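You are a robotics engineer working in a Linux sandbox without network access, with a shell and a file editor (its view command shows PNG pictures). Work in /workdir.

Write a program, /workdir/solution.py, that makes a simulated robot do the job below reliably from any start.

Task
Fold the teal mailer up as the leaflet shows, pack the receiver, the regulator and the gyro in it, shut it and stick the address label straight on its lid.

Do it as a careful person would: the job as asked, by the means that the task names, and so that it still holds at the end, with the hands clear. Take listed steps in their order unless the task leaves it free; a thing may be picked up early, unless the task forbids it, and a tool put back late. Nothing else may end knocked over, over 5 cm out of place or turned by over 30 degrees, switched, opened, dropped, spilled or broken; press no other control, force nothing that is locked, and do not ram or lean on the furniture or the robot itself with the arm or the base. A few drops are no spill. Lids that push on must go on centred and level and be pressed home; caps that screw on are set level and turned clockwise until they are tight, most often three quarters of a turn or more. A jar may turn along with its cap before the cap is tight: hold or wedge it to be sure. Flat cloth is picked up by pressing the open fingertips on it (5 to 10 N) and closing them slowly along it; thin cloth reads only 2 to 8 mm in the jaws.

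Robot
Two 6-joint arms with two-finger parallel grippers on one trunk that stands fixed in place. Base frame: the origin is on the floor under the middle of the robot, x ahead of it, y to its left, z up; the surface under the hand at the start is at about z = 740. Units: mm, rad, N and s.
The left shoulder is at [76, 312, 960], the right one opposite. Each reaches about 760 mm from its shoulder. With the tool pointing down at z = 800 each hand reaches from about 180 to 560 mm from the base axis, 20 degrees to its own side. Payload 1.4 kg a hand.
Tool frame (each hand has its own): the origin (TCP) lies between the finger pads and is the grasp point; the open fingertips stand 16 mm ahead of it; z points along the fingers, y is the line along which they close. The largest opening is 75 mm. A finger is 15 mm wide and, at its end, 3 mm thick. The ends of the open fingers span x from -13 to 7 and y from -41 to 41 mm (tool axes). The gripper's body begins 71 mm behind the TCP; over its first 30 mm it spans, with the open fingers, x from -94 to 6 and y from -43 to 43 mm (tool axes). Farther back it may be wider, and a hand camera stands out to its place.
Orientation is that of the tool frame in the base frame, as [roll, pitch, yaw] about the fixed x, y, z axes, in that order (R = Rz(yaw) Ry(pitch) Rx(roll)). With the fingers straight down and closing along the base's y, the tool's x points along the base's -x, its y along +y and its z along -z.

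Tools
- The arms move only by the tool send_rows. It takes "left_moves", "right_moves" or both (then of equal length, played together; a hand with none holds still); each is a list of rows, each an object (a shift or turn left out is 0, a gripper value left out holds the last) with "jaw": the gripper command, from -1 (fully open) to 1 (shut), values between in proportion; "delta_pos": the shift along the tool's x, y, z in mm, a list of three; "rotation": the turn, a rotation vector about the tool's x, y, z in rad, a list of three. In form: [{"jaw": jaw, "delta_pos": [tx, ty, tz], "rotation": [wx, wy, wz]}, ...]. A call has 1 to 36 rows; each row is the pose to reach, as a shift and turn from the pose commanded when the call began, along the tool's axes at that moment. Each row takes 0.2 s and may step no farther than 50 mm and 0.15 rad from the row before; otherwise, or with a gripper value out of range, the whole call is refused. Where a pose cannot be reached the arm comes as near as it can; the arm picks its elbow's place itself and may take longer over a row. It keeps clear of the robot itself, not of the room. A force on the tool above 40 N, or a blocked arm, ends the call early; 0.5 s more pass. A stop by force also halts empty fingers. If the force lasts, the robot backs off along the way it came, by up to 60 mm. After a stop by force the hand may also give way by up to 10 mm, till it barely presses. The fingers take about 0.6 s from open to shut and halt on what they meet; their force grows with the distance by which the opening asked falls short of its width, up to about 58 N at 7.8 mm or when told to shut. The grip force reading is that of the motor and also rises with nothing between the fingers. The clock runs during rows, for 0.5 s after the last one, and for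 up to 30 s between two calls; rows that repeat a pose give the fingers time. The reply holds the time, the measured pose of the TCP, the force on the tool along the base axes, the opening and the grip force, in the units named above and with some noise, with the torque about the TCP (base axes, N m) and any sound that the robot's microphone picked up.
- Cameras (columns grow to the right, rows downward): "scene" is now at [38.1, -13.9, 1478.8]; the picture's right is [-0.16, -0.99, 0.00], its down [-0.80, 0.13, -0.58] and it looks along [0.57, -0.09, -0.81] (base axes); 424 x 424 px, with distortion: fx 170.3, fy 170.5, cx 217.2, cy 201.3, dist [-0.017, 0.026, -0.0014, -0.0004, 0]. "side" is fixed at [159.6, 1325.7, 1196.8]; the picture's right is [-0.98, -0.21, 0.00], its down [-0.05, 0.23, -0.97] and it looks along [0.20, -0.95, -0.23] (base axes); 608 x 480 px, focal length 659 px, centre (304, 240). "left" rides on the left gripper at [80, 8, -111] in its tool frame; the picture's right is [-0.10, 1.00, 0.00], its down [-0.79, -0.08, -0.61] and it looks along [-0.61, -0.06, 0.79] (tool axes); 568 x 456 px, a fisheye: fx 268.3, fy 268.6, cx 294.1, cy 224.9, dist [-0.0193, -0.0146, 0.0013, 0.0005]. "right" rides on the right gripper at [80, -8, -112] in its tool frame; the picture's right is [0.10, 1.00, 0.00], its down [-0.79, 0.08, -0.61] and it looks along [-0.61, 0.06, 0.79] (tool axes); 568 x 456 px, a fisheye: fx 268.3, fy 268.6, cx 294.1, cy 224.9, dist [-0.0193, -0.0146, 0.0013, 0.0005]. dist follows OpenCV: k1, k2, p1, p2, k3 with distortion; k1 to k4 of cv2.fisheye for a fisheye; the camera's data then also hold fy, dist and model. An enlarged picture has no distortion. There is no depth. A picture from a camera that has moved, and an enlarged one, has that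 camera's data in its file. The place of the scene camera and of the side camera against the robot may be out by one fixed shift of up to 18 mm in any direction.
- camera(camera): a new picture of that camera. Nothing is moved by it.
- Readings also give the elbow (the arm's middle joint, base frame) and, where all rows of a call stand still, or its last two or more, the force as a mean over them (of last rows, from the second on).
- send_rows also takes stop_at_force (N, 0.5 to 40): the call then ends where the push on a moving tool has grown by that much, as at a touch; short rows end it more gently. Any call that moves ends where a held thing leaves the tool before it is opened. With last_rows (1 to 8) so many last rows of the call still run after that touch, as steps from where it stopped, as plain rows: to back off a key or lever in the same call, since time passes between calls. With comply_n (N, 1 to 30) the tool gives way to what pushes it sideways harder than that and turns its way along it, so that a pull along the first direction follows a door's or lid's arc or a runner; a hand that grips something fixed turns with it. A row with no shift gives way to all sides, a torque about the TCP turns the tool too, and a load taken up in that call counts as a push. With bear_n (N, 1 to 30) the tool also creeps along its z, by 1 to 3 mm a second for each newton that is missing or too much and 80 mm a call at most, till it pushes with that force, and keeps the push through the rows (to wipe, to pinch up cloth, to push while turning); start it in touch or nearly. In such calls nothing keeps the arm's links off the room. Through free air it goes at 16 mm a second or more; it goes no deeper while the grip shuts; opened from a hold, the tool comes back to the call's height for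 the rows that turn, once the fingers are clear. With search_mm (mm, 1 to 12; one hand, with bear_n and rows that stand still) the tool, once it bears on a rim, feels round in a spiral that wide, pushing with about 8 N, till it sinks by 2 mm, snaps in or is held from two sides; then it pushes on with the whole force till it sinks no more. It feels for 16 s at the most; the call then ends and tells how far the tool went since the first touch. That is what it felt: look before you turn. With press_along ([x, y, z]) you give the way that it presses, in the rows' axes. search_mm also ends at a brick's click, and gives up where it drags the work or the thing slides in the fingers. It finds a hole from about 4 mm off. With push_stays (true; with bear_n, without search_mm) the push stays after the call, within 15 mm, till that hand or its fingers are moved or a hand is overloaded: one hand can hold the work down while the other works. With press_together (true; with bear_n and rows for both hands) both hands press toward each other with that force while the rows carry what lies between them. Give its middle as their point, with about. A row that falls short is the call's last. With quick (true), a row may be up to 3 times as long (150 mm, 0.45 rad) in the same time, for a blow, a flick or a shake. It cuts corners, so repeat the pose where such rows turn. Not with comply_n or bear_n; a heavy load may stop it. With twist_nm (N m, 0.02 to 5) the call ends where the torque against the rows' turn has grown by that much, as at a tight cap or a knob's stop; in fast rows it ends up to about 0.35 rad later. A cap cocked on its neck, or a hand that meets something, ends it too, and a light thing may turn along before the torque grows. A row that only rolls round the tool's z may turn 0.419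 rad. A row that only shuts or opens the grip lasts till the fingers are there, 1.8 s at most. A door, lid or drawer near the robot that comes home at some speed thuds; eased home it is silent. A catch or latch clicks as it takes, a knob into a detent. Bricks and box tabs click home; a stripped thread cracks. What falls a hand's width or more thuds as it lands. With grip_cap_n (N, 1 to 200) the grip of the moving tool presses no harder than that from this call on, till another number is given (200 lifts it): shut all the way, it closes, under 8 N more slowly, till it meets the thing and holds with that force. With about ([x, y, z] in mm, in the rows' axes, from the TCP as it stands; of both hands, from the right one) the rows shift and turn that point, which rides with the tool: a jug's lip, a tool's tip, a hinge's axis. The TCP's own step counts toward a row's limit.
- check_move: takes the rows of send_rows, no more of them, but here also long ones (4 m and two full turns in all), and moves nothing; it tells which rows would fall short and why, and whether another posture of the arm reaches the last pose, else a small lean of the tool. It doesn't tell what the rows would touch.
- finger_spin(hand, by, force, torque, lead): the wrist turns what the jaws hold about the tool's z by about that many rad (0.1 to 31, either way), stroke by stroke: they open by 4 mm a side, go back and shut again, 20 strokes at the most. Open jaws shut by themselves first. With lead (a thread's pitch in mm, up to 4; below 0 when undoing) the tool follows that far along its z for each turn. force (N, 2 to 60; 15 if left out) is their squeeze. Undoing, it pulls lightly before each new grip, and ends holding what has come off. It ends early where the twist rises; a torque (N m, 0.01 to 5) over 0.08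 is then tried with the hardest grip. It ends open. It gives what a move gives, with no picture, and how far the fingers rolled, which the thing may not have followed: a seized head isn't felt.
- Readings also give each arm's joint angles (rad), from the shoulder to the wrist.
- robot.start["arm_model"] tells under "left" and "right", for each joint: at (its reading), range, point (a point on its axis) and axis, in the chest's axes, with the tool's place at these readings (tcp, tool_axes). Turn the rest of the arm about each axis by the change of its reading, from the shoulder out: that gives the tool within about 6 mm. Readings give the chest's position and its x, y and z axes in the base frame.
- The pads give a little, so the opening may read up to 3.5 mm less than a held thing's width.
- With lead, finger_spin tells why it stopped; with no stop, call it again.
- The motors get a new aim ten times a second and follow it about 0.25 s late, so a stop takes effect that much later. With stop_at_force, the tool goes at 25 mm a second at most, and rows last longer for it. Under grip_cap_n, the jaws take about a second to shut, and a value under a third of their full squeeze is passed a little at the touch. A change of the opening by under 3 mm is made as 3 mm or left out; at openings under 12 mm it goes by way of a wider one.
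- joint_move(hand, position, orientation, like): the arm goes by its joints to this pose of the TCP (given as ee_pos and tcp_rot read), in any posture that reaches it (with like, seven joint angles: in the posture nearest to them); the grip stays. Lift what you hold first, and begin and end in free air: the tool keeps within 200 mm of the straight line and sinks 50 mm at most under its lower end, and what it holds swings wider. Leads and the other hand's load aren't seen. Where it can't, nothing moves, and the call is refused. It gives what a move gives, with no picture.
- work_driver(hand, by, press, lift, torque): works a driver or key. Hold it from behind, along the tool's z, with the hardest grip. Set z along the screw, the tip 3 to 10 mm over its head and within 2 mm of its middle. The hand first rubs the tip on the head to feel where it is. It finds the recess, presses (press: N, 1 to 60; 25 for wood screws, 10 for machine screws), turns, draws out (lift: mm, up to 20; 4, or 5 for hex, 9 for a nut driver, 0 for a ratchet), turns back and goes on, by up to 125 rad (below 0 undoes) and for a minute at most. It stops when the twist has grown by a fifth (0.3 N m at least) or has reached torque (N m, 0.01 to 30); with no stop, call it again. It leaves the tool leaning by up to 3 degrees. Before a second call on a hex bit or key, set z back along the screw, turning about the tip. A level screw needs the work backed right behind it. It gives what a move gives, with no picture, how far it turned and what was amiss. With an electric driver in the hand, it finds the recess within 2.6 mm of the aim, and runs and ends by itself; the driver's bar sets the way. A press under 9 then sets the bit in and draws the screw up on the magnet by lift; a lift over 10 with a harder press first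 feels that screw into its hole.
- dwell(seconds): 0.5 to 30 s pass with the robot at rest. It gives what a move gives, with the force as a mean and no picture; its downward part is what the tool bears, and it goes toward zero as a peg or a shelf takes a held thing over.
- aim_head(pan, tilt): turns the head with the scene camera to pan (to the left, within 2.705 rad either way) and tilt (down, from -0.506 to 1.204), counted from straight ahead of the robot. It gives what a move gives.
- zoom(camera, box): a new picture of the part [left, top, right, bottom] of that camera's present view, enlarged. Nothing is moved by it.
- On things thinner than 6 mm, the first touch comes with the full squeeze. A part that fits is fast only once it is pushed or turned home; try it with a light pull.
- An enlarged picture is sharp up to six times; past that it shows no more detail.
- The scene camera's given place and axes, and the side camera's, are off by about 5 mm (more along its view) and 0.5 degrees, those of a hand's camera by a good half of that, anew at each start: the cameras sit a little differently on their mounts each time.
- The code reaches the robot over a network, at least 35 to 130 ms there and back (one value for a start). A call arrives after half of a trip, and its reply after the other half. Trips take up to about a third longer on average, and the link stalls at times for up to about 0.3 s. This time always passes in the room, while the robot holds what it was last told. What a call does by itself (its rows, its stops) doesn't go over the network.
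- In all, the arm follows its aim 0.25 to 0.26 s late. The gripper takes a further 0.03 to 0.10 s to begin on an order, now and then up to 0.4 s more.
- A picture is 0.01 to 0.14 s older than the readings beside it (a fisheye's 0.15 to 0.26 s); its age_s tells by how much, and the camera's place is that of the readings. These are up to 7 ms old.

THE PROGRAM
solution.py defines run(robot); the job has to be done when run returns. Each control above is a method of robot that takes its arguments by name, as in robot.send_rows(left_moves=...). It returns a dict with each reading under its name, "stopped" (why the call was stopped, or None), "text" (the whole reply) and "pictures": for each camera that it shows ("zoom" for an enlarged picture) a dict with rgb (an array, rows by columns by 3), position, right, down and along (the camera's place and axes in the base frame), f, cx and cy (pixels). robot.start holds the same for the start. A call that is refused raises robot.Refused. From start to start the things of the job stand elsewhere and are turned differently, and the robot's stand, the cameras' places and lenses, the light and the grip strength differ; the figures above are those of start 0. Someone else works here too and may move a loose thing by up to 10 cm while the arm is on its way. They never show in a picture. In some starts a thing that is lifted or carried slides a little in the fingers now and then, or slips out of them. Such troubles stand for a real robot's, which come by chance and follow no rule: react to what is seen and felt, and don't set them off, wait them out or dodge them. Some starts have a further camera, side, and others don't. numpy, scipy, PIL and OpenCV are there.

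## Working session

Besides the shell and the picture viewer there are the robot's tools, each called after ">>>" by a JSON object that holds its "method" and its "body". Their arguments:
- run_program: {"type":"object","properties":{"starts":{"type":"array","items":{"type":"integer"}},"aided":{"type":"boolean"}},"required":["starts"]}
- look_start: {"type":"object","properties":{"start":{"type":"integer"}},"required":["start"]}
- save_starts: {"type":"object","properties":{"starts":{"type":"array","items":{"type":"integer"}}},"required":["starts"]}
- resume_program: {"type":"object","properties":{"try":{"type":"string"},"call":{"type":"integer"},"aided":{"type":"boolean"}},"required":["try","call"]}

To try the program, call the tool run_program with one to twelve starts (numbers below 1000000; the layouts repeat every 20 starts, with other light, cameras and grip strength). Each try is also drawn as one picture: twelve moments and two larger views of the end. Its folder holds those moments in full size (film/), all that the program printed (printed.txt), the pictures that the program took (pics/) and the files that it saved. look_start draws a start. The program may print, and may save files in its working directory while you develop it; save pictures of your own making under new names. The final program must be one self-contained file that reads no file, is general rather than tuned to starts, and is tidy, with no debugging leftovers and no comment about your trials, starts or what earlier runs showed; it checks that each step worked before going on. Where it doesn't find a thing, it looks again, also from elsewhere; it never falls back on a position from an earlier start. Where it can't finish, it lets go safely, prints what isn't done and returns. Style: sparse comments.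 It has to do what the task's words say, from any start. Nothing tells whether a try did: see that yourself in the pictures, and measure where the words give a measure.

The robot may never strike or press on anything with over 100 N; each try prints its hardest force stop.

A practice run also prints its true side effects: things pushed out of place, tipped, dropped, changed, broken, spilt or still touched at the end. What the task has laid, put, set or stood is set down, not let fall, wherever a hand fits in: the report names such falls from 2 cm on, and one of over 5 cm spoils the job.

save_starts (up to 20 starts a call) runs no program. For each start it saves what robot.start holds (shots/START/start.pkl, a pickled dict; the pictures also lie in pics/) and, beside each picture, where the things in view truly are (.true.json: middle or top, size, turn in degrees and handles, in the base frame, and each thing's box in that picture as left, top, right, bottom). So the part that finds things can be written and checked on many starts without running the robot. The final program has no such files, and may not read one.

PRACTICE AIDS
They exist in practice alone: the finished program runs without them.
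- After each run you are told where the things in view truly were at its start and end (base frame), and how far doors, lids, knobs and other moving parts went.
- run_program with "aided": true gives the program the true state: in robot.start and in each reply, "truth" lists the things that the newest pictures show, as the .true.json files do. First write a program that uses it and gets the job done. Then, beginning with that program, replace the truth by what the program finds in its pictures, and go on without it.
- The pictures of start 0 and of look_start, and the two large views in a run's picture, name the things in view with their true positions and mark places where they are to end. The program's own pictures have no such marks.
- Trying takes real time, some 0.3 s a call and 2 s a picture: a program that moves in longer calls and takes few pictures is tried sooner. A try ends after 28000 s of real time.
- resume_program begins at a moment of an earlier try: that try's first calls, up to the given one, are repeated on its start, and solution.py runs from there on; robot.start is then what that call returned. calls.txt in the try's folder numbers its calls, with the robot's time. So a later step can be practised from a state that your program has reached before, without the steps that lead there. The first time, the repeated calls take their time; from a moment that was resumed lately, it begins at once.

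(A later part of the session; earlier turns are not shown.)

```bash
cd /workdir; sed -n 85,175p runs/122_start159/calls.txt | awk '{printf "%s:%.1f%s ", $1,$2-p,($4=="send_rows"?"":$4); p=$2}'; echo; ls runs/122_start159/pics/*.png | tail -22 | xargs -n1 basename | tr '\n' ' '; ls runs/122_start159/film; ls runs/122_start149/pics/*.png | tail -14 | xargs -n1 basename | tr '\n' ' '; grep -n "def stick_label" -B95 -A75 dev/steps.py | grep -v '#D' | cut -d- -f2- | cut -c1-175
```

```text
85:175.4 86:1.0 87:3.7dwell 88:4.6 89:3.4 90:0.2zoom 91:3.3 92:0.1zoom 93:1.5 94:4.0 95:2.3 96:2.8 97:0.1zoom 98:4.2 99:4.8 100:4.7dwell 101:3.4 102:2.9 103:1.9 104:2.4 105:4.5 106:3.8 107:4.6dwell 108:2.5 109:4.8 110:1.2 111:3.9 112:1.0 113:1.3 114:1.3 115:1.3 116:2.7 117:2.4 118:2.6 119:1.9 120:2.4 121:1.8 122:2.7 123:1.2 124:1.8 125:1.9 126:2.2 127:1.0 128:1.1 129:2.0 130:2.2 131:1.5 132:0.8 133:1.7 134:2.2 135:1.4 136:2.3 137:1.3 138:3.1 139:0.9joint_move 140:0.8joint_move 141:0.1zoom 142:0.3zoom 143:0.2zoom 144:0.2camera 145:2.8 146:0.1zoom 147:0.2zoom 148:0.3zoom 149:0.2camera 150:0.2camera 151:1.0 152:1.6 153:1.6 154:1.2 155:3.1 156:0.8joint_move 157:0.9joint_move 158:0.1zoom 159:0.2zoom 160:0.2zoom 161:0.3camera 162:2.8 163:0.1zoom 164:0.2zoom 165:0.3zoom 166:0.2camera 167:0.2camera 168:0.9 169:1.7 170:1.6 171:1.2 172:3.1 
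100_zoom.png 115_zoom.png 118_zoom.png 124_zoom.png 174_zoom.png 175_zoom.png 176_zoom.png 177_right.png 179_zoom.png 180_zoom.png 181_zoom.png 182_right.png 183_left.png 192_zoom.png 193_zoom.png 194_zoom.png 195_right.png 197_zoom.png 198_zoom.png 199_zoom.png 200_right.png 201_left.png 00_0s.png
01_14s.png
02_36s.png
03_53s.png
04_76s.png
05_102s.png
06_124s.png
07_160s.png
08_192s.png
09_231s.png
10_293s.png
11_331s.png
324_zoom.png 352_zoom.png 355_right.png 357_zoom.png 375_right.png 376_zoom.png 378_zoom.png 379_zoom.png 380_zoom.png 385_left.png 404_zoom.png 406_zoom.png 422_zoom.png 423_zoom.png             need(self.angles['lid'] > 84, 'the lid does not stay shut')
        self.angles.update(lid=91, tuck=88, back=90)
        self.locate()

    def label_grasp(self, p, L):
        """The side, the heading and the two tilts with which a hand best takes the label and lays it on.
        The arm keeps from reaching far past the feeder, where the table ends."""
        def toll(s, O, M, heading, tilt, places):
            arm, M, R = self.arm[self.hands(s)[0]], M * V(s, 1, 1), on_label(heading, *tilt)[1]
            ease = min(arm.ease(O + M @ tip, M @ R * V(1, s, 1)) for tip in places)
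            *_, wrist, hub, motor = arm.fk(arm.solve(O + M @ (places[0] - R @ TIP), M @ R * V(1, s, 1))[0], True)
            beyond = p[1] - min(wrist[1] - 45, (hub - 75 * motor)[1] - 36)
            return max(19 - ease, 0) ** 2 / 20 + np.hypot(tilt[0] - 10, tilt[1] - 10) / 9 + max(beyond - 200, 0) ** 2 / 100, tilt

        def clear(tip, R):
            return (tip + np.vstack([FINGER, FINGER * V(1, -1, 1)]) @ R.T)[:, 2].min() > 1
        plans, over_lid = [], ON_LID + V((0, 0, 0), (-20, 0, 45), (27, -14, 18))
        for s, heading in set(product((1, -1), range(10, 91, 10))) - self.grasps:
            take = min(toll(s, p + SAG[s], L, heading, tilt, (start - 12 * UP, low, tip + PEEL[-1]))
                       for tilt in product(range(10, 51, 8), range(0, 31, 10))
                       for start, low, tip, _ in [to_label(heading, *tilt)])
            lay = min(toll(s, self.O, self.M, heading, tilt, on_label(heading, *tilt)[0] + over_lid)
                      for tilt in product(range(5, 26, 5), range(15, 41, 5)) if clear(*on_label(heading, *tilt)))
            plans.append((take[0] + lay[0] + abs(heading - 35) / 30, s, heading, take[1], lay[1]))
        return min(plans)[1:]

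    def take_label(self):
        """Peels the label off its feeder by the near corner. Gives the grasp, and how far askew it came out."""
        found = self.seek('white', LABEL, LABEL_Z, V(350, -380, 0), turns=UPRIGHT)
        need(found, 'the label is not in sight')
        s, heading, take, lay = self.label_grasp(*found)
        box, h, (start, low, tip, R) = (self.O, self.M), self.hands(s)[0], to_label(heading, *take)
        try:
            self.O, self.M = found[0] + SAG[s], found[1]
            self.grasps.add((s, heading))
            if s < 0:
                self.travel({'right': (V(330, -410, TABLE + 290), SQUARE @ lean(0, 0.7, -125), SHUT)})
            self.fly(s, at(start + 60 * UP, R, jaw_for(40)))
            self.settle(h)
            self.go(s, at(start + 55 * UP))
            self.wait(0.5)
            cam = self.hand_view(h)
            look = lambda reach: self.spot(cam, 'white', LABEL, self.O, reach, UPRIGHT, 3)
            self.O, self.M = look(20) or look(120) or (self.O, self.M)
            need(np.linalg.norm((self.O - found[0])[:2]) < 16, 'the label has been moved')
            need(self.arrive(s, at(start, R)) and self.arrive(s, at(0.8 * start + 0.2 * low), speed=40)
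                 and self.arrive(s, at(low), speed=40), 'the label is out of reach')
            self.grasps.clear()
            self.go(s, [at(jaw=jaw_for(14)), at(), at(), at(tip - 2 * UP), at()], grip_cap_n=20)
            self.go(s, [at(tip - 2 * UP, R), at(jaw=SHUT), at(), at()])
            skew = s * turn_of(self.pose(h)[1] @ self.world(s, at(tip, R))[1].T)[2]
            self.go(s, [at(tip + d) for d in PEEL], speed=25)
        finally:
            self.O, self.M = box
        return s, heading, lay, found[0], np.clip(skew, -0.05, 0.05)

    def lay_label(self, s, heading, tilt, feeder, skew):
        """Lays the label down from its far corner, and pins it while the jaws let go."""
        def hold(lift, up=0):
            tip, R = on_label(heading, *tilt, lift)
            return at(spin @ tip + DRIFT + ON_LID + up * UP, spin @ R)
        h, spin = self.hands(s)[0], rz(TWIST + 1.4 * skew)
        self.move({h: [at(self.aim(h)[0] + 45 * UP)]})
        self.fly(s, hold(1, 65))
        need(not self.spot(self.scene_view(feeder, 130), 'white', LABEL, feeder, 8, UPRIGHT), 'the label was missed')
        self.fly(s, hold=at((-150, 30, 150), DAB, SHUT))
        self.locate()
        self.go(s, hold(1, 30))
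        self.settle(h)
        self.go(s, hold(1, 12), speed=60)
        self.go(s, [hold(lift) for lift in np.linspace(1, 0, 5)], speed=15)
        self.go(s, hold=[at((-5, 10, 100)), at((-5, 10, 76))])
        self.go(s, hold=[at((-5, 10, 65)), at(F=-8 * UP)], speed=15)
        out = self.tip(s) + on_label(0, *tilt)[1] @ V(-32, 0, -15)
        self.go(s, [at(jaw=jaw_for(12)), at(), at(), at(out)], speed=20, grip_cap_n=200)
        self.go(s, at(out + V(50, 20, 35)), [at(F=FREE), self.off(s, 90)])
        self.fly(s, at(*ASIDE, SHUT))
        return s

    def label_on_lid(self):
        self.park()
        self.locate()
        centre = self.O + self.M @ ON_LID
        return self.spot(self.scene_view(centre, 140), 'white', LABEL, centre, 60, UPRIGHT)

842:    def stick_label(self):
        s = 1 if self.label_on_lid() else self.lay_label(*self.take_label())
        self.fly(s, hold=at((0, 0, 100), DAB, SHUT))
        dabs = []
        for x, y in ((28, -22), (28, 22), (-28, 22), (-28, -22), (0, -22), (0, 22)):
            dabs += [at((x, y, 80)), at((x, y, 65)), at(F=-7 * UP), at(F=FREE), at((x, y, 80))]
        self.go(s, hold=dabs + [at((-150, 0, 150))], speed=40)
        found = self.label_on_lid()
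        need(found, 'the label is not on the lid')
        need(abs(turn_of(self.M.T @ found[1])[2]) < np.radians(5), 'the label is not straight')

    def plan(self):
        return [('finding the mailer', self.size_up),
                ('breaking its long creases', lambda: self.retry(self.break_creases)),
                ('the front and back walls', lambda: self.retry(self.fold_walls)),
                ('the left side', lambda: self.retry(lambda: self.close_side(-1))),
                ('the right side', lambda: self.retry(lambda: self.close_side(1))),
                ('packing the parts', lambda: self.retry(self.pack_all)),
                ('the right wing', lambda: self.retry(lambda: self.fold_flaps(1))),
                ('the left wing and the tuck flap', lambda: self.retry(lambda: self.fold_flaps(-1))),
                ('shutting the lid', lambda: self.retry(self.close_lid)),
                ('the label', lambda: self.retry(self.stick_label, 6))]
```

View /workdir/runs/122_start159/film.png

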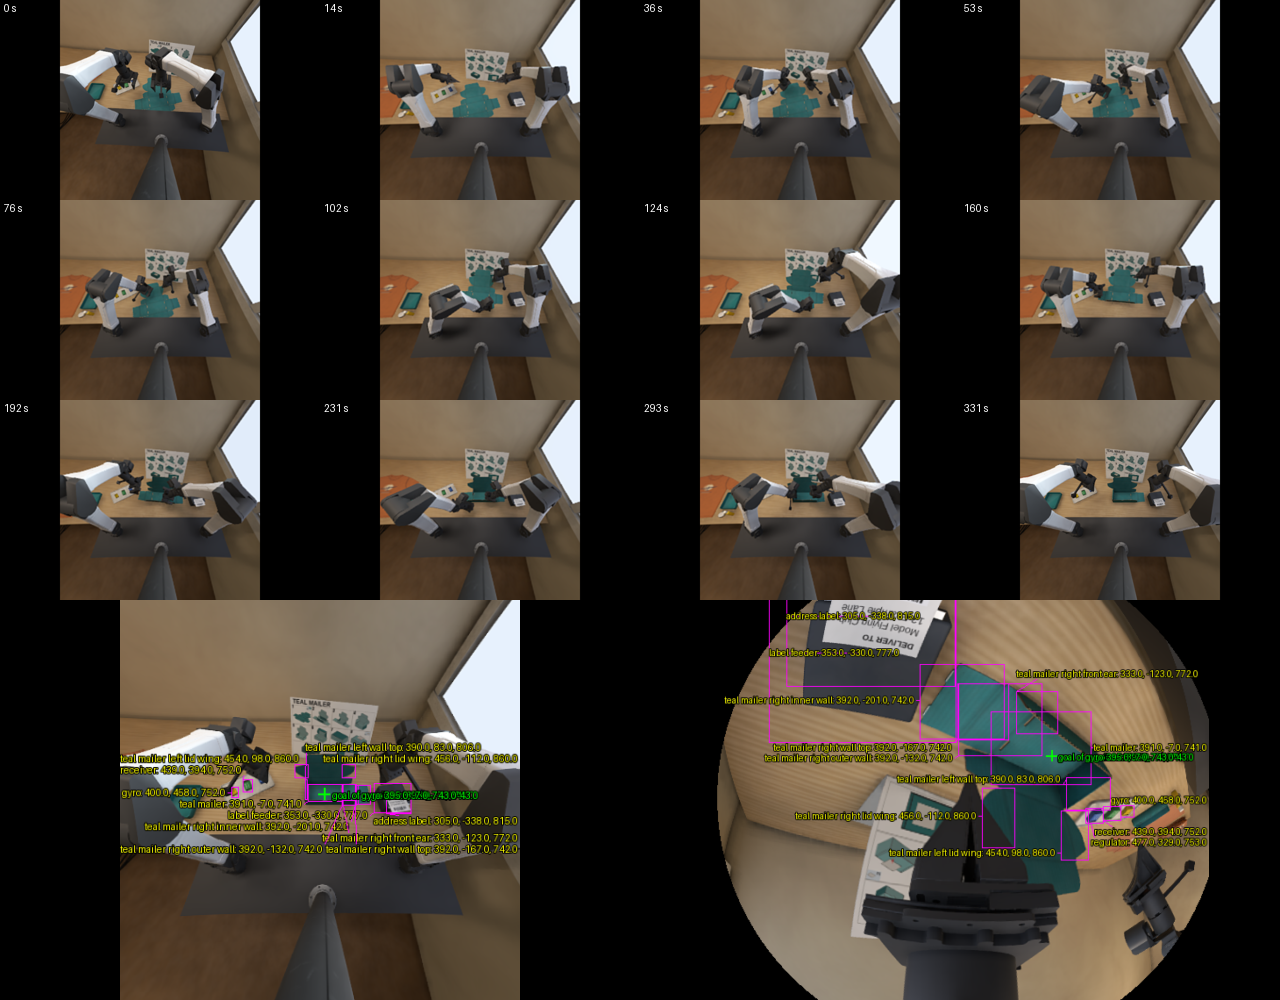

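```bash
cd /workdir && ./mont runs/122_start159 3 420 pics/124_zoom.png pics/174_zoom.png pics/179_zoom.png pics/177_right.png pics/183_left.png pics/197_zoom.png; grep -n "^def fit" -A52 dev/sight.py; grep -n "^def mailer" -B12 -A12 dev/*.py | cut -d- -f3- | head -40
```

```text
(1260, 840) 6
72:def fit(cam, colour, model, spread, reach):
73-    """Moves model(x) till its outline lies on the edges of that colour, seeking them within reach (pixels).
74-    Gives x, its covariance, the number of points that agree and their share among those in sight."""
75-    spread = np.array(spread, float)
76-    ink = cam['soft'] @ np.float32(INKS[colour])
77-    classes, behind = cam['kinds'].copy(), BEHIND.get(colour, ('table', 'white', 'teal', 'grey'))
78-    if colour == 'teal':  # the card's shaded faces look green, and its cut edges like the table
79-        card = cv2.morphologyEx(np.uint8(among(classes, 'teal', 'green')), cv2.MORPH_CLOSE, np.ones((7, 7), np.uint8))
80-        classes[card > 0] = KIND['teal']
81-    points = lambda x: np.vstack([p.reshape(-1, 3) for p in model(x)])
82-    x = np.zeros(len(spread))
83-    for r in np.maximum(reach * V(1, 1, 0.8, 0.6, 0.4, 0.25, 0.15, 0.1, 0), 2.5):
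84-        k, u, n = silhouette(cam, model(x))
85-        s = np.arange(-r - 3, r + 3.01, 0.5)
86-        line = u[:, None] + s[:, None] * n[:, None]
87-        kinds, shade = sample(classes, line), sample(ink, line, 1)
88-        fall = (shade[:, 4:-8] - shade[:, 8:-4]) * among(kinds[:, :-12], colour) * among(kinds[:, 12:], *behind)
89-        fall = fall * (1 - 0.4 * np.abs(s[6:-6]) / r)
90-        gap, seen = s[6:-6][fall.argmax(1)], fall.max(1, initial=0) > 4
91-        J = np.stack([((project(cam, points(x + e)[k]) - u) * n).sum(1) * 100 for e in np.diag(spread / 100)], 1)
92-        step = np.zeros(len(x))
93-        for _ in range(6):
94-            weight = seen / ((r / 3) ** 2 + (gap - J @ step) ** 2)
95-            A = J.T @ (J * weight[:, None]) + np.eye(len(x))
96-            step = np.linalg.solve(A, J.T @ (weight * gap) - x / spread)
97-        x = x + step * spread
98-    agree = (seen & (np.abs(gap - J @ step) < 1.6)).sum()
99-    clash = (among(kinds[:, 0], 'table') | among(kinds[:, -1], colour)).sum()
100-    return x, np.linalg.inv(A) * np.outer(spread, spread), agree, agree / (agree + clash + 1e-9)
101-
102-
103-def search(cam, colour, solid, centre, reach, turns, grain=3.0):
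104-    """The shift and turn about a point that lay a solid best over that colour, within reach (mm)."""
105-    def shadow(P):
106-        d = P - cam['p']
107-        return (cam['p'] + d * (centre[2] - cam['p'][2]) / np.minimum(d[..., 2:], -1) - centre)[..., :2] / grain
108-    half = int(max(np.linalg.norm(shadow(p), axis=-1).max() for p in solid) + 6)
109-    wide = half + int(reach / grain)
110-    grid = np.stack(np.meshgrid(*[np.arange(-wide, wide) + 0.5] * 2, 0), -1)[:, :, 0] * grain + centre
111-    kinds = sample(cam['kinds'], project(cam, grid))
112-    votes = np.float32(among(kinds, colour)) - among(kinds, *BEHIND.get(colour, ('table', 'white', 'teal')))
113-    best = (-np.inf,)
114-    for a in np.radians(turns):
115-        mask = paint((2 * half, 2 * half), [half + ring for p in solid for ring in shadow(centre + (p - centre) @ rz(a).T)])
116-        rim = cv2.dilate(mask, np.ones((9, 9), np.uint8)) - mask
117-        _, score, _, where = cv2.minMaxLoc(cv2.matchTemplate(votes, mask - np.float32(rim), cv2.TM_CCORR))
118-        best = max(best, (score / (mask.sum() + rim.sum()), *((V(*where) + half - wide) * grain), a))
119-    return V(*best[1:3], 0), best[3], best[0]
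120-
121-
122-CARDS = {name: prism(panel[3], CARD) for name, panel in PANELS.items()}
123-
124-
    best = (-np.inf,)
    for a in np.radians(turns):
        mask = paint((2 * half, 2 * half), [half + ring for p in solid for ring in shadow(centre + (p - centre) @ rz(a).T)])
        rim = cv2.dilate(mask, np.ones((9, 9), np.uint8)) - mask
        _, score, _, where = cv2.minMaxLoc(cv2.matchTemplate(votes, mask - np.float32(rim), cv2.TM_CCORR))
        best = max(best, (score / (mask.sum() + rim.sum()), *((V(*where) + half - wide) * grain), a))
    return V(*best[1:3], 0), best[3], best[0]


CARDS = {name: prism(panel[3], CARD) for name, panel in PANELS.items()}


dev/final_113.py:509:def mailer(O, M, angles):
    return [CARDS[name] @ (M @ R).T + (O + M @ t) for name, (R, t) in fold(angles).items()]


# ---------------------------------------------------------------- the job
# Steps are written for the right hand at work and the left one holding; s = -1 mirrors them.

SHUT, OPEN = 1.0, -1.0
UP = V(0, 0, 1)
FREE = (0, 0, 0)
BACK = 88
TAG = {1: '+', -1: '-'}
WALLS = {s: {name + tag: 90 for name in ('front ear', 'back ear', 'outer', 'top', 'inner')} for s, tag in TAG.items()}

    best = (-np.inf,)
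    for a in np.radians(turns):
        mask = paint((2 * half, 2 * half), [half + ring for p in solid for ring in shadow(centre + (p - centre) @ rz(a).T)])
        rim = cv2.dilate(mask, np.ones((9, 9), np.uint8)) - mask
        _, score, _, where = cv2.minMaxLoc(cv2.matchTemplate(votes, mask - np.float32(rim), cv2.TM_CCORR))
        best = max(best, (score / (mask.sum() + rim.sum()), *((V(*where) + half - wide) * grain), a))
    return V(*best[1:3], 0), best[3], best[0]


CARDS = {name: prism(panel[3], CARD) for name, panel in PANELS.items()}


dev/final_118.py:509:def mailer(O, M, angles):
    return [CARDS[name] @ (M @ R).T + (O + M @ t) for name, (R, t) in fold(angles).items()]
```

View /workdir/pics/a.png

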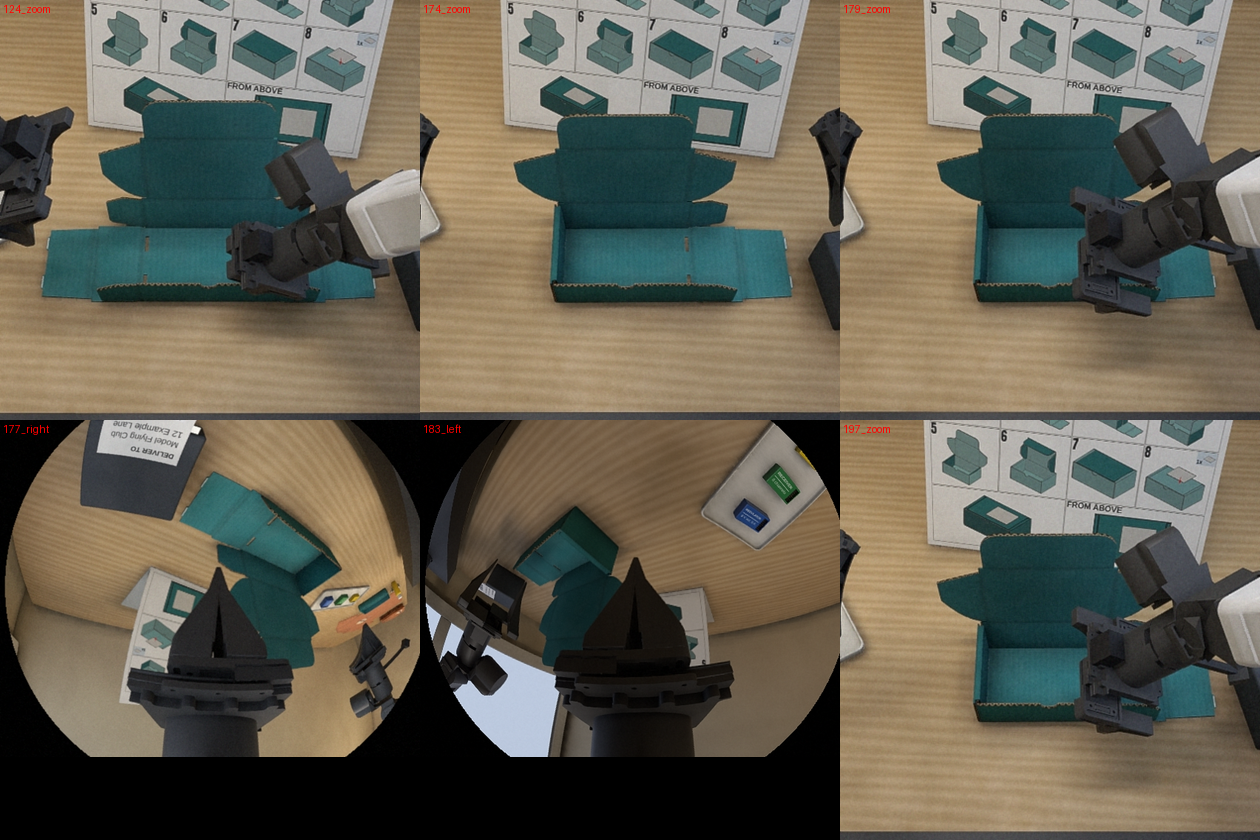

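```bash
cd /workdir && ls dev && wc -l dev/*.py | tail -50 && cat build && sed -n 120,215p dev/eyes.py
```

```text
a1.py
a10.py
a2.py
a3.py
a4.py
a5.py
a6.py
a7.py
a8.py
a9.py
box.py
c1.py
cal.py
core.py
core_118.bak
d1.py
d2.py
d3.py
d4.py
d5.py
devlib.py
dry.py
e.py
e1.py
e2.py
e3.py
e4.py
e5.py
e6.py
eyes.py
eyes_099.py
eyes_114.py
final.py
final_113.py
final_118.py
final_122.py
geo.py
lag.py
lay.py
lg.py
lib0.py
mkcal.py
o1.py
o2.py
o3.py
o4.py
o5.py
o6.py
o7.py
o8.py
opt.py
ortho.py
pl.py
pl1.py
pl2.py
pl2_90.txt
pl3.py
pl4.py
pl5.py
pl68.txt
pnp.pkl
pnp.py
poses.py
poses_114.py
r1.py
r2.py
rec.py
rp.py
sight.py
steps.py
steps_082.py
steps_084.py
steps_087.py
steps_090.py
steps_094.py
steps_099.py
steps_104.py
steps_112.py
steps_114.py
steps_118.bak
steps_old.py
t1.py
t10.py
t11.py
t12.py
t13.py
t14.py
t15.py
t16.py
t17.py
t18.py
t19.py
t2.py
t20.py
t21.py
t22.py
t23.py
t24.py
t25.py
t26.py
t27.py
t28.py
t3.py
t4.py
t5.py
t6.py
t7.py
t8.py
t9.py
v1.py
v2.py
v3.py
v4.py
v5.py
v6.py
x.py
x1.py
    30 dev/rp.py
   128 dev/sight.py
   864 dev/steps.py
   643 dev/steps_082.py
   636 dev/steps_084.py
   661 dev/steps_087.py
   670 dev/steps_090.py
   663 dev/steps_094.py
   651 dev/steps_099.py
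   747 dev/steps_104.py
   787 dev/steps_112.py
   807 dev/steps_114.py
   413 dev/steps_old.py
    13 dev/t1.py
    13 dev/t10.py
    17 dev/t11.py
    12 dev/t12.py
    15 dev/t13.py
     8 dev/t14.py
    14 dev/t15.py
    19 dev/t16.py
    15 dev/t17.py
    12 dev/t18.py
    22 dev/t19.py
    43 dev/t2.py
    28 dev/t20.py
    12 dev/t21.py
    13 dev/t22.py
    14 dev/t23.py
    13 dev/t24.py
     5 dev/t25.py
    14 dev/t26.py
    20 dev/t27.py
     9 dev/t28.py
    31 dev/t3.py
    48 dev/t4.py
    25 dev/t5.py
    17 dev/t6.py
    11 dev/t7.py
    17 dev/t8.py
    15 dev/t9.py
    16 dev/v1.py
    42 dev/v2.py
    13 dev/v3.py
    11 dev/v4.py
    12 dev/v5.py
     9 dev/v6.py
     8 dev/x.py
     6 dev/x1.py
 15485 total
#!/usr/bin/env python3
import re
head='''"""Folds the teal mailer, packs the three parts, shuts it and sticks the address label on its lid.

The flat blank serves as the target by which both arms and the head's camera are calibrated. After that,
a model of the card is fitted to the pictures before each step, and the hands push with forces set through
the arms' own give. Lengths are in mm, forces in N, and crease angles in degrees.
"""
'''
parts=[open(f'/workdir/dev/{n}.py').read().strip('\n') for n in ('core','box','sight','poses','eyes','steps','final')]
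s=head+'\n\n\n'.join(parts)+'\n'
s=s.replace('class Job(Base):','class Job(Eyes):')
s='\n'.join(l for l in s.split('\n') if not l.rstrip().endswith('#D'))
s=re.sub(r'\n{4,}','\n\n\n',s)
open('/workdir/solution.py','w').write(s)
compile(s,'solution.py','exec')
            self.arm[h].cal = cal
        self.O, self.M = O + V(*best.x[36:38], 0), rz(best.x[38]) @ M
        return np.abs(best.fun[39:]).max()

    def calibrate(self):
        """Learns the true places of both hands and of the head's camera from the flat blank."""
        self.head = np.zeros(6)
        self.park()
        overview = self.find_blank()
        if not overview:
            return False
        O, M, views = self.O, self.M, []
        spot = V(np.clip(O[0] + 50, 340, 420), np.clip(O[1], -45, 45), TABLE)
        for k, (p, R) in enumerate(VIEWS):
            self.pair(spot, p, lean(*R))
            self.wait(0.5)
            views += filter(None, [self.gauge(h, k < 2) for h in HANDS])
            worst = self.adjust(views, O, M)
        if worst > 5 or min(sum(v[0] == h for v in views) for h in HANDS) < len(VIEWS) - 2:
            return False
        blank, eye = mailer(self.O, self.M, {}), overview['p']
        x, _, agree, share = fit(overview, 'teal', lambda x: [eye + (P - eye - x[:3]) @ turn(x[3:]) for P in blank],
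                                 [10] * 3 + [0.01] * 3, 26)
        self.head = x
        print('head', x[:3], np.degrees(x[3:]), agree, share, 'worst', worst)  #D
        return agree > 100 and share > 0.8

    def locate(self, *creases):
        """Finds the mailer anew, with the angles of these creases, and tells how far it had moved."""
        def model(x):
            return mailer(O + V(*x[:2], 0), rz(x[2]) @ M, {**self.angles, **angles(x)})

        def angles(x):
            return {name: self.angles.get(name, 0) + a for name, a in zip(creases, x[3:])}
        best = 0
        for look in ('near', 'wide', *HANDS):
            O, M = self.O, self.M
            if look == 'wide':
                shift, spin, _ = search(self.scene_view(O, 420), 'teal', mailer(O, M, self.angles), O, 130, range(-45, 46, 3), 4)
                O, M = O + shift, rz(spin) @ M
            cam = self.hand_view(look) if look in HANDS else self.scene_view(O + M @ V(0, 70, 30), 290)
            x, _, agree, share = fit(cam, 'teal', model, (10, 10, 0.06, *[10] * len(creases)), 18)
            print('  locate', look, x[:2], np.degrees(x[2]).round(1), {k: round(a) for k, a in angles(x).items()}, agree, round(share, 2))  #D
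            if agree > 50 and share > best:
                best, found = share, (O + V(*x[:2], 0), rz(x[2]) @ M, {**self.angles, **angles(x)})
            if best > 0.75:
                break
        need(best > 0.64, 'the mailer is not in sight')
        moved = np.linalg.norm(found[0] - self.O) + 200 * np.linalg.norm(turn_of(found[1] @ self.M.T))
        self.O, self.M, self.angles = found
        return moved

    def survey(self):
        """Notes which parts of the table other things take up."""
        cam = self.scene_view(V(400, 0, TABLE), 540)
        self.edge = min(P[..., 0].min() for P in mailer(self.O, self.M, {}))
        grid = np.stack(np.meshgrid(np.arange(self.edge + 10, 800, 5), np.arange(-520, 520, 5), TABLE), -1)[:, :, 0]
        taken = ~among(sample(cam['kinds'], project(cam, grid)), 'table', 'teal')
        self.taken = grid[cv2.morphologyEx(np.uint8(taken), cv2.MORPH_OPEN, np.ones((3, 3), np.uint8)) > 0]

    def make_room(self):
        """Notes the free table's bounds to the right and left, and where the mailer can be folded and shut."""
        x, y, _ = self.taken.T
        beside, ahead = y[np.abs(x - 400) < 80], x[(np.abs(y - self.O[1]) < 90) & (x > self.O[0])]
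        self.right = beside[beside < self.O[1] - 80].max(initial=-480)
        self.left = beside[beside > self.O[1] + 80].min(initial=480)
        self.depth = np.clip(ahead.min(initial=800) - 215, 370, 400)
        self.berth = V(370, max(0, self.right + 300))
        print('corridor', self.right, self.left, self.depth)  #D

    def ease(self, s, work=(), hold=()):
        return [self.arm[h].ease(*self.world(s, w)[:2]) for h, way in zip(self.hands(s), (work, hold)) for w in way]
```

```bash
cd /workdir && sed -n 1,130p dev/steps.py
```

```text
class Job(Base):
    def __init__(self, robot):
        super().__init__(robot)
        self.carrier, self.grasps = None, set()

    def retry(self, step, tries=3):
        """Does a step. Where it goes wrong, clears the hands away, finds the mailer again and starts the step over."""
        self.anchor(*self.unsure)
        for _ in range(tries - 1):
            try:
                return step()
            except Stuck as trouble:
                print(f'Trying again: {trouble}.')
                self.withdraw()
                self.anchor(*HANDS)
                self.locate(*[crease for crease, angle in self.angles.items() if angle < 80])
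        step()

    def withdraw(self):
        """Sets down or lets go of what the hands hold, and takes them out of the way."""
        self.move({h: [at(*self.pose(h), F=FREE)] for h in HANDS})
        if self.carrier:
            self.move({self.carrier: [at(self.pose(self.carrier)[0] * V(1, 1, 0) + TABLE * UP)]}, speed=25, stop_at_force=8)
            self.carrier = None
        self.move({h: [at(jaw=jaw_for(min(self.width(h) + 24, 75)))] * 4 for h in HANDS}, grip_cap_n=200)
        for h in HANDS:
            p, R = self.pose(h)
            if p[2] < TABLE + 160 or abs(p[1] - self.O[1]) < 200:
                p = p - 45 * R[:, 2]
                self.move({h: [at(p), at(V(*p[:2], max(p[2], TABLE + 140)))]}, speed=80)
            if SIGN[h] * (self.O[1] - p[1]) < 200:
                self.move({h: [at(V(p[0], self.O[1] - 200 * SIGN[h], max(p[2], TABLE + 170)))]})
        self.pair(V(400, 0, TABLE), *ASIDE)

    def unmoved(self):
        need(self.locate() < 15, 'the mailer has been moved')

    def press(self, s, p, R, jaw, force, via=(), work=None):
        """Brings the holding hand down on a point and has it press there."""
        p = V(*p) - corner(R, -UP)
        self.go(s, work, [at(F=FREE), *via, at(p + UP * 28, R, jaw), at(p + UP * 11)])
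        self.go(s, hold=[at(p - UP), at(F=-force * UP)], speed=16)

    def arrive(self, s, point, **extra):
        """Goes to a point in free air, and works against the joints' friction till the hand is there."""
        done = self.go(s, point, **extra)
        for _ in range(3):
            self.st(s, 'arrive')  #D
            if not done or np.linalg.norm(self.tip(s) - self.felt(s)) < 4:
                break
            self.settle(self.hands(s)[0])
            done = self.go(s, [at()] * 2)
        return done

    def off(self, s, height):
        """The holding hand's place, lifted to this height."""
        return at(self.tip(s, 1) * V(1, 1, 0) + UP * height)

    def size_up(self):
        for tilt in (1.08, 0.98, 1.18):
            self.call('aim_head', pan=0, tilt=tilt)
            if self.calibrate():
                self.park()
                self.locate()
                return
        raise Stuck('the flat mailer is not in sight')

    def choose_start(self):
        """The side to begin on, and the place nearest to the blank's own where both hands work on it with ease."""
        O, M, taken, best = self.O, self.M, cKDTree(np.vstack([self.taken, UP])), (np.inf,)
        outline = np.vstack([P[0, ::5] for P in CARDS.values()])
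        work, hold = [at((110, 183, 48), PRY), self.grip(70)], [at((-68, 165, 30), PIN), at((-70, 0, 0), HOLD)]
        moves = sorted((np.hypot(x, y) / 20 + abs(a) / 6 + 4 * any((x, y, a)), x, y, a, s)
                       for x, y, a, s in product(range(-120, 31, 30), range(-90, 91, 30), range(-36, 37, 12), (1, -1)))
        for toll, dx, dy, spin, s in moves:
            if toll > best[0]:
                break
            self.O, self.M = O + V(dx, dy, 0), rz(np.radians(spin)) @ M
            room = taken.query(self.O + outline @ self.M.T)[0].min() if toll else 99
            beside = taken.query(self.O + self.M @ V(175 * s, 183, 0))[0]
            lack = V(12 - room, 40 - beside, self.edge + 60 - self.O[0], *(25 - V(*self.ease(s, work, hold))))
            best = min(best, (toll + (np.maximum(lack, 0) ** 2).sum() / 15, s, self.O.tolist(), spin))
        self.O, self.M = O, M
        print('start', best)  #D
        return best[1], V(*best[2]), rz(np.radians(best[3])) @ M

    def glide(self, s, O, M, work, hold, **extra):
        """Takes the mailer's frame to a new place, with both hands riding along."""
        O0, M0, spin, ways = self.O, self.M, turn_of(self.M.T @ M), {h: [] for h in self.hands(s)}
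        for t in np.linspace(0, 1, 5)[1:]:
            self.O, self.M = O0 + (O - O0) * t, M0 @ turn(spin * t)
            for way, pose in zip(ways.values(), (work, hold)):
                way.append(self.world(s, pose))
        self.move(ways, **extra)

    def drag(self, O, M):
        """Both hands press on the mailer and slide it."""
        def both(*way, **extra):
            self.go(1, list(way), [mirrored(w) for w in way], **extra)
        p = V(85, 10, CARD) - corner(DRAG, -UP)
        hover = at(p + UP * 60, DRAG, SHUT)
        self.fly(1, hover, mirrored(hover))
        self.unmoved()
        both(at(p + UP * 11))
        both(at(p - UP), at(F=-4 * UP), speed=16)
        pulls = [1.8 * self.M.T @ unit(O - self.O + (M - self.M) @ (p * V(s, 1, 0))) - 4 * UP for s in (1, -1)]
        self.glide(1, O, M, at(p - UP, DRAG, F=pulls[0]), at(*mirrored(at(p - UP, DRAG))[:2], F=pulls[1]), speed=50)
        self.st(1, 'dragged', True)  #D
        both(at(F=-2 * UP), at(F=FREE), hover, speed=100)

    def pry_wing(self, s):
        """Stands one finger pad against the wing's edge, pushes toward its crease and rises till it stays up."""
        out, edge = V(1, 0, 0), V(135.4, 183, 0)
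        lead = -30 * PRY[:, 1] * np.sign(PRY[0, 1]) + UP * 5 * abs(PRY[2, 0])
        start = edge + lead + 9 * out
        self.go(s, [at(start + UP * 36, PRY, jaw_for(60)), at(start + UP * 11)])
        self.settle(self.hands(s)[0])
        self.go(s, [at(start - UP), at(F=-2 * UP), at(edge + lead - UP, F=-1.5 * out - 2 * UP)], speed=13)
        brace = lambda f: at(F=0.5 * f * out - 18 * UP)
        ramp = np.linspace(2, 12, 5)
        way = [at(F=-f * out - 3 * UP) for f in ramp]
        for a in np.linspace(0, 52, 8)[1:]:
            along, across = out * cosd(a) + UP * sind(a), UP * cosd(a) - out * sind(a)
            way.append(at(folded('wing+', edge, {'wing+': a}) + lead, F=4 * min(a / 14, 1) * across - 12 * along))
        self.go(s, way, [brace(f) for f in ramp], speed=30)
        self.st(s, 'pried')  #D
        back = folded('wing+', edge, {'wing+': 26}) + lead
        self.go(s, [at(back, F=FREE), at(back + 10 * out + 25 * UP)], brace(0), speed=80)
        self.st(s, 'free')  #D
```

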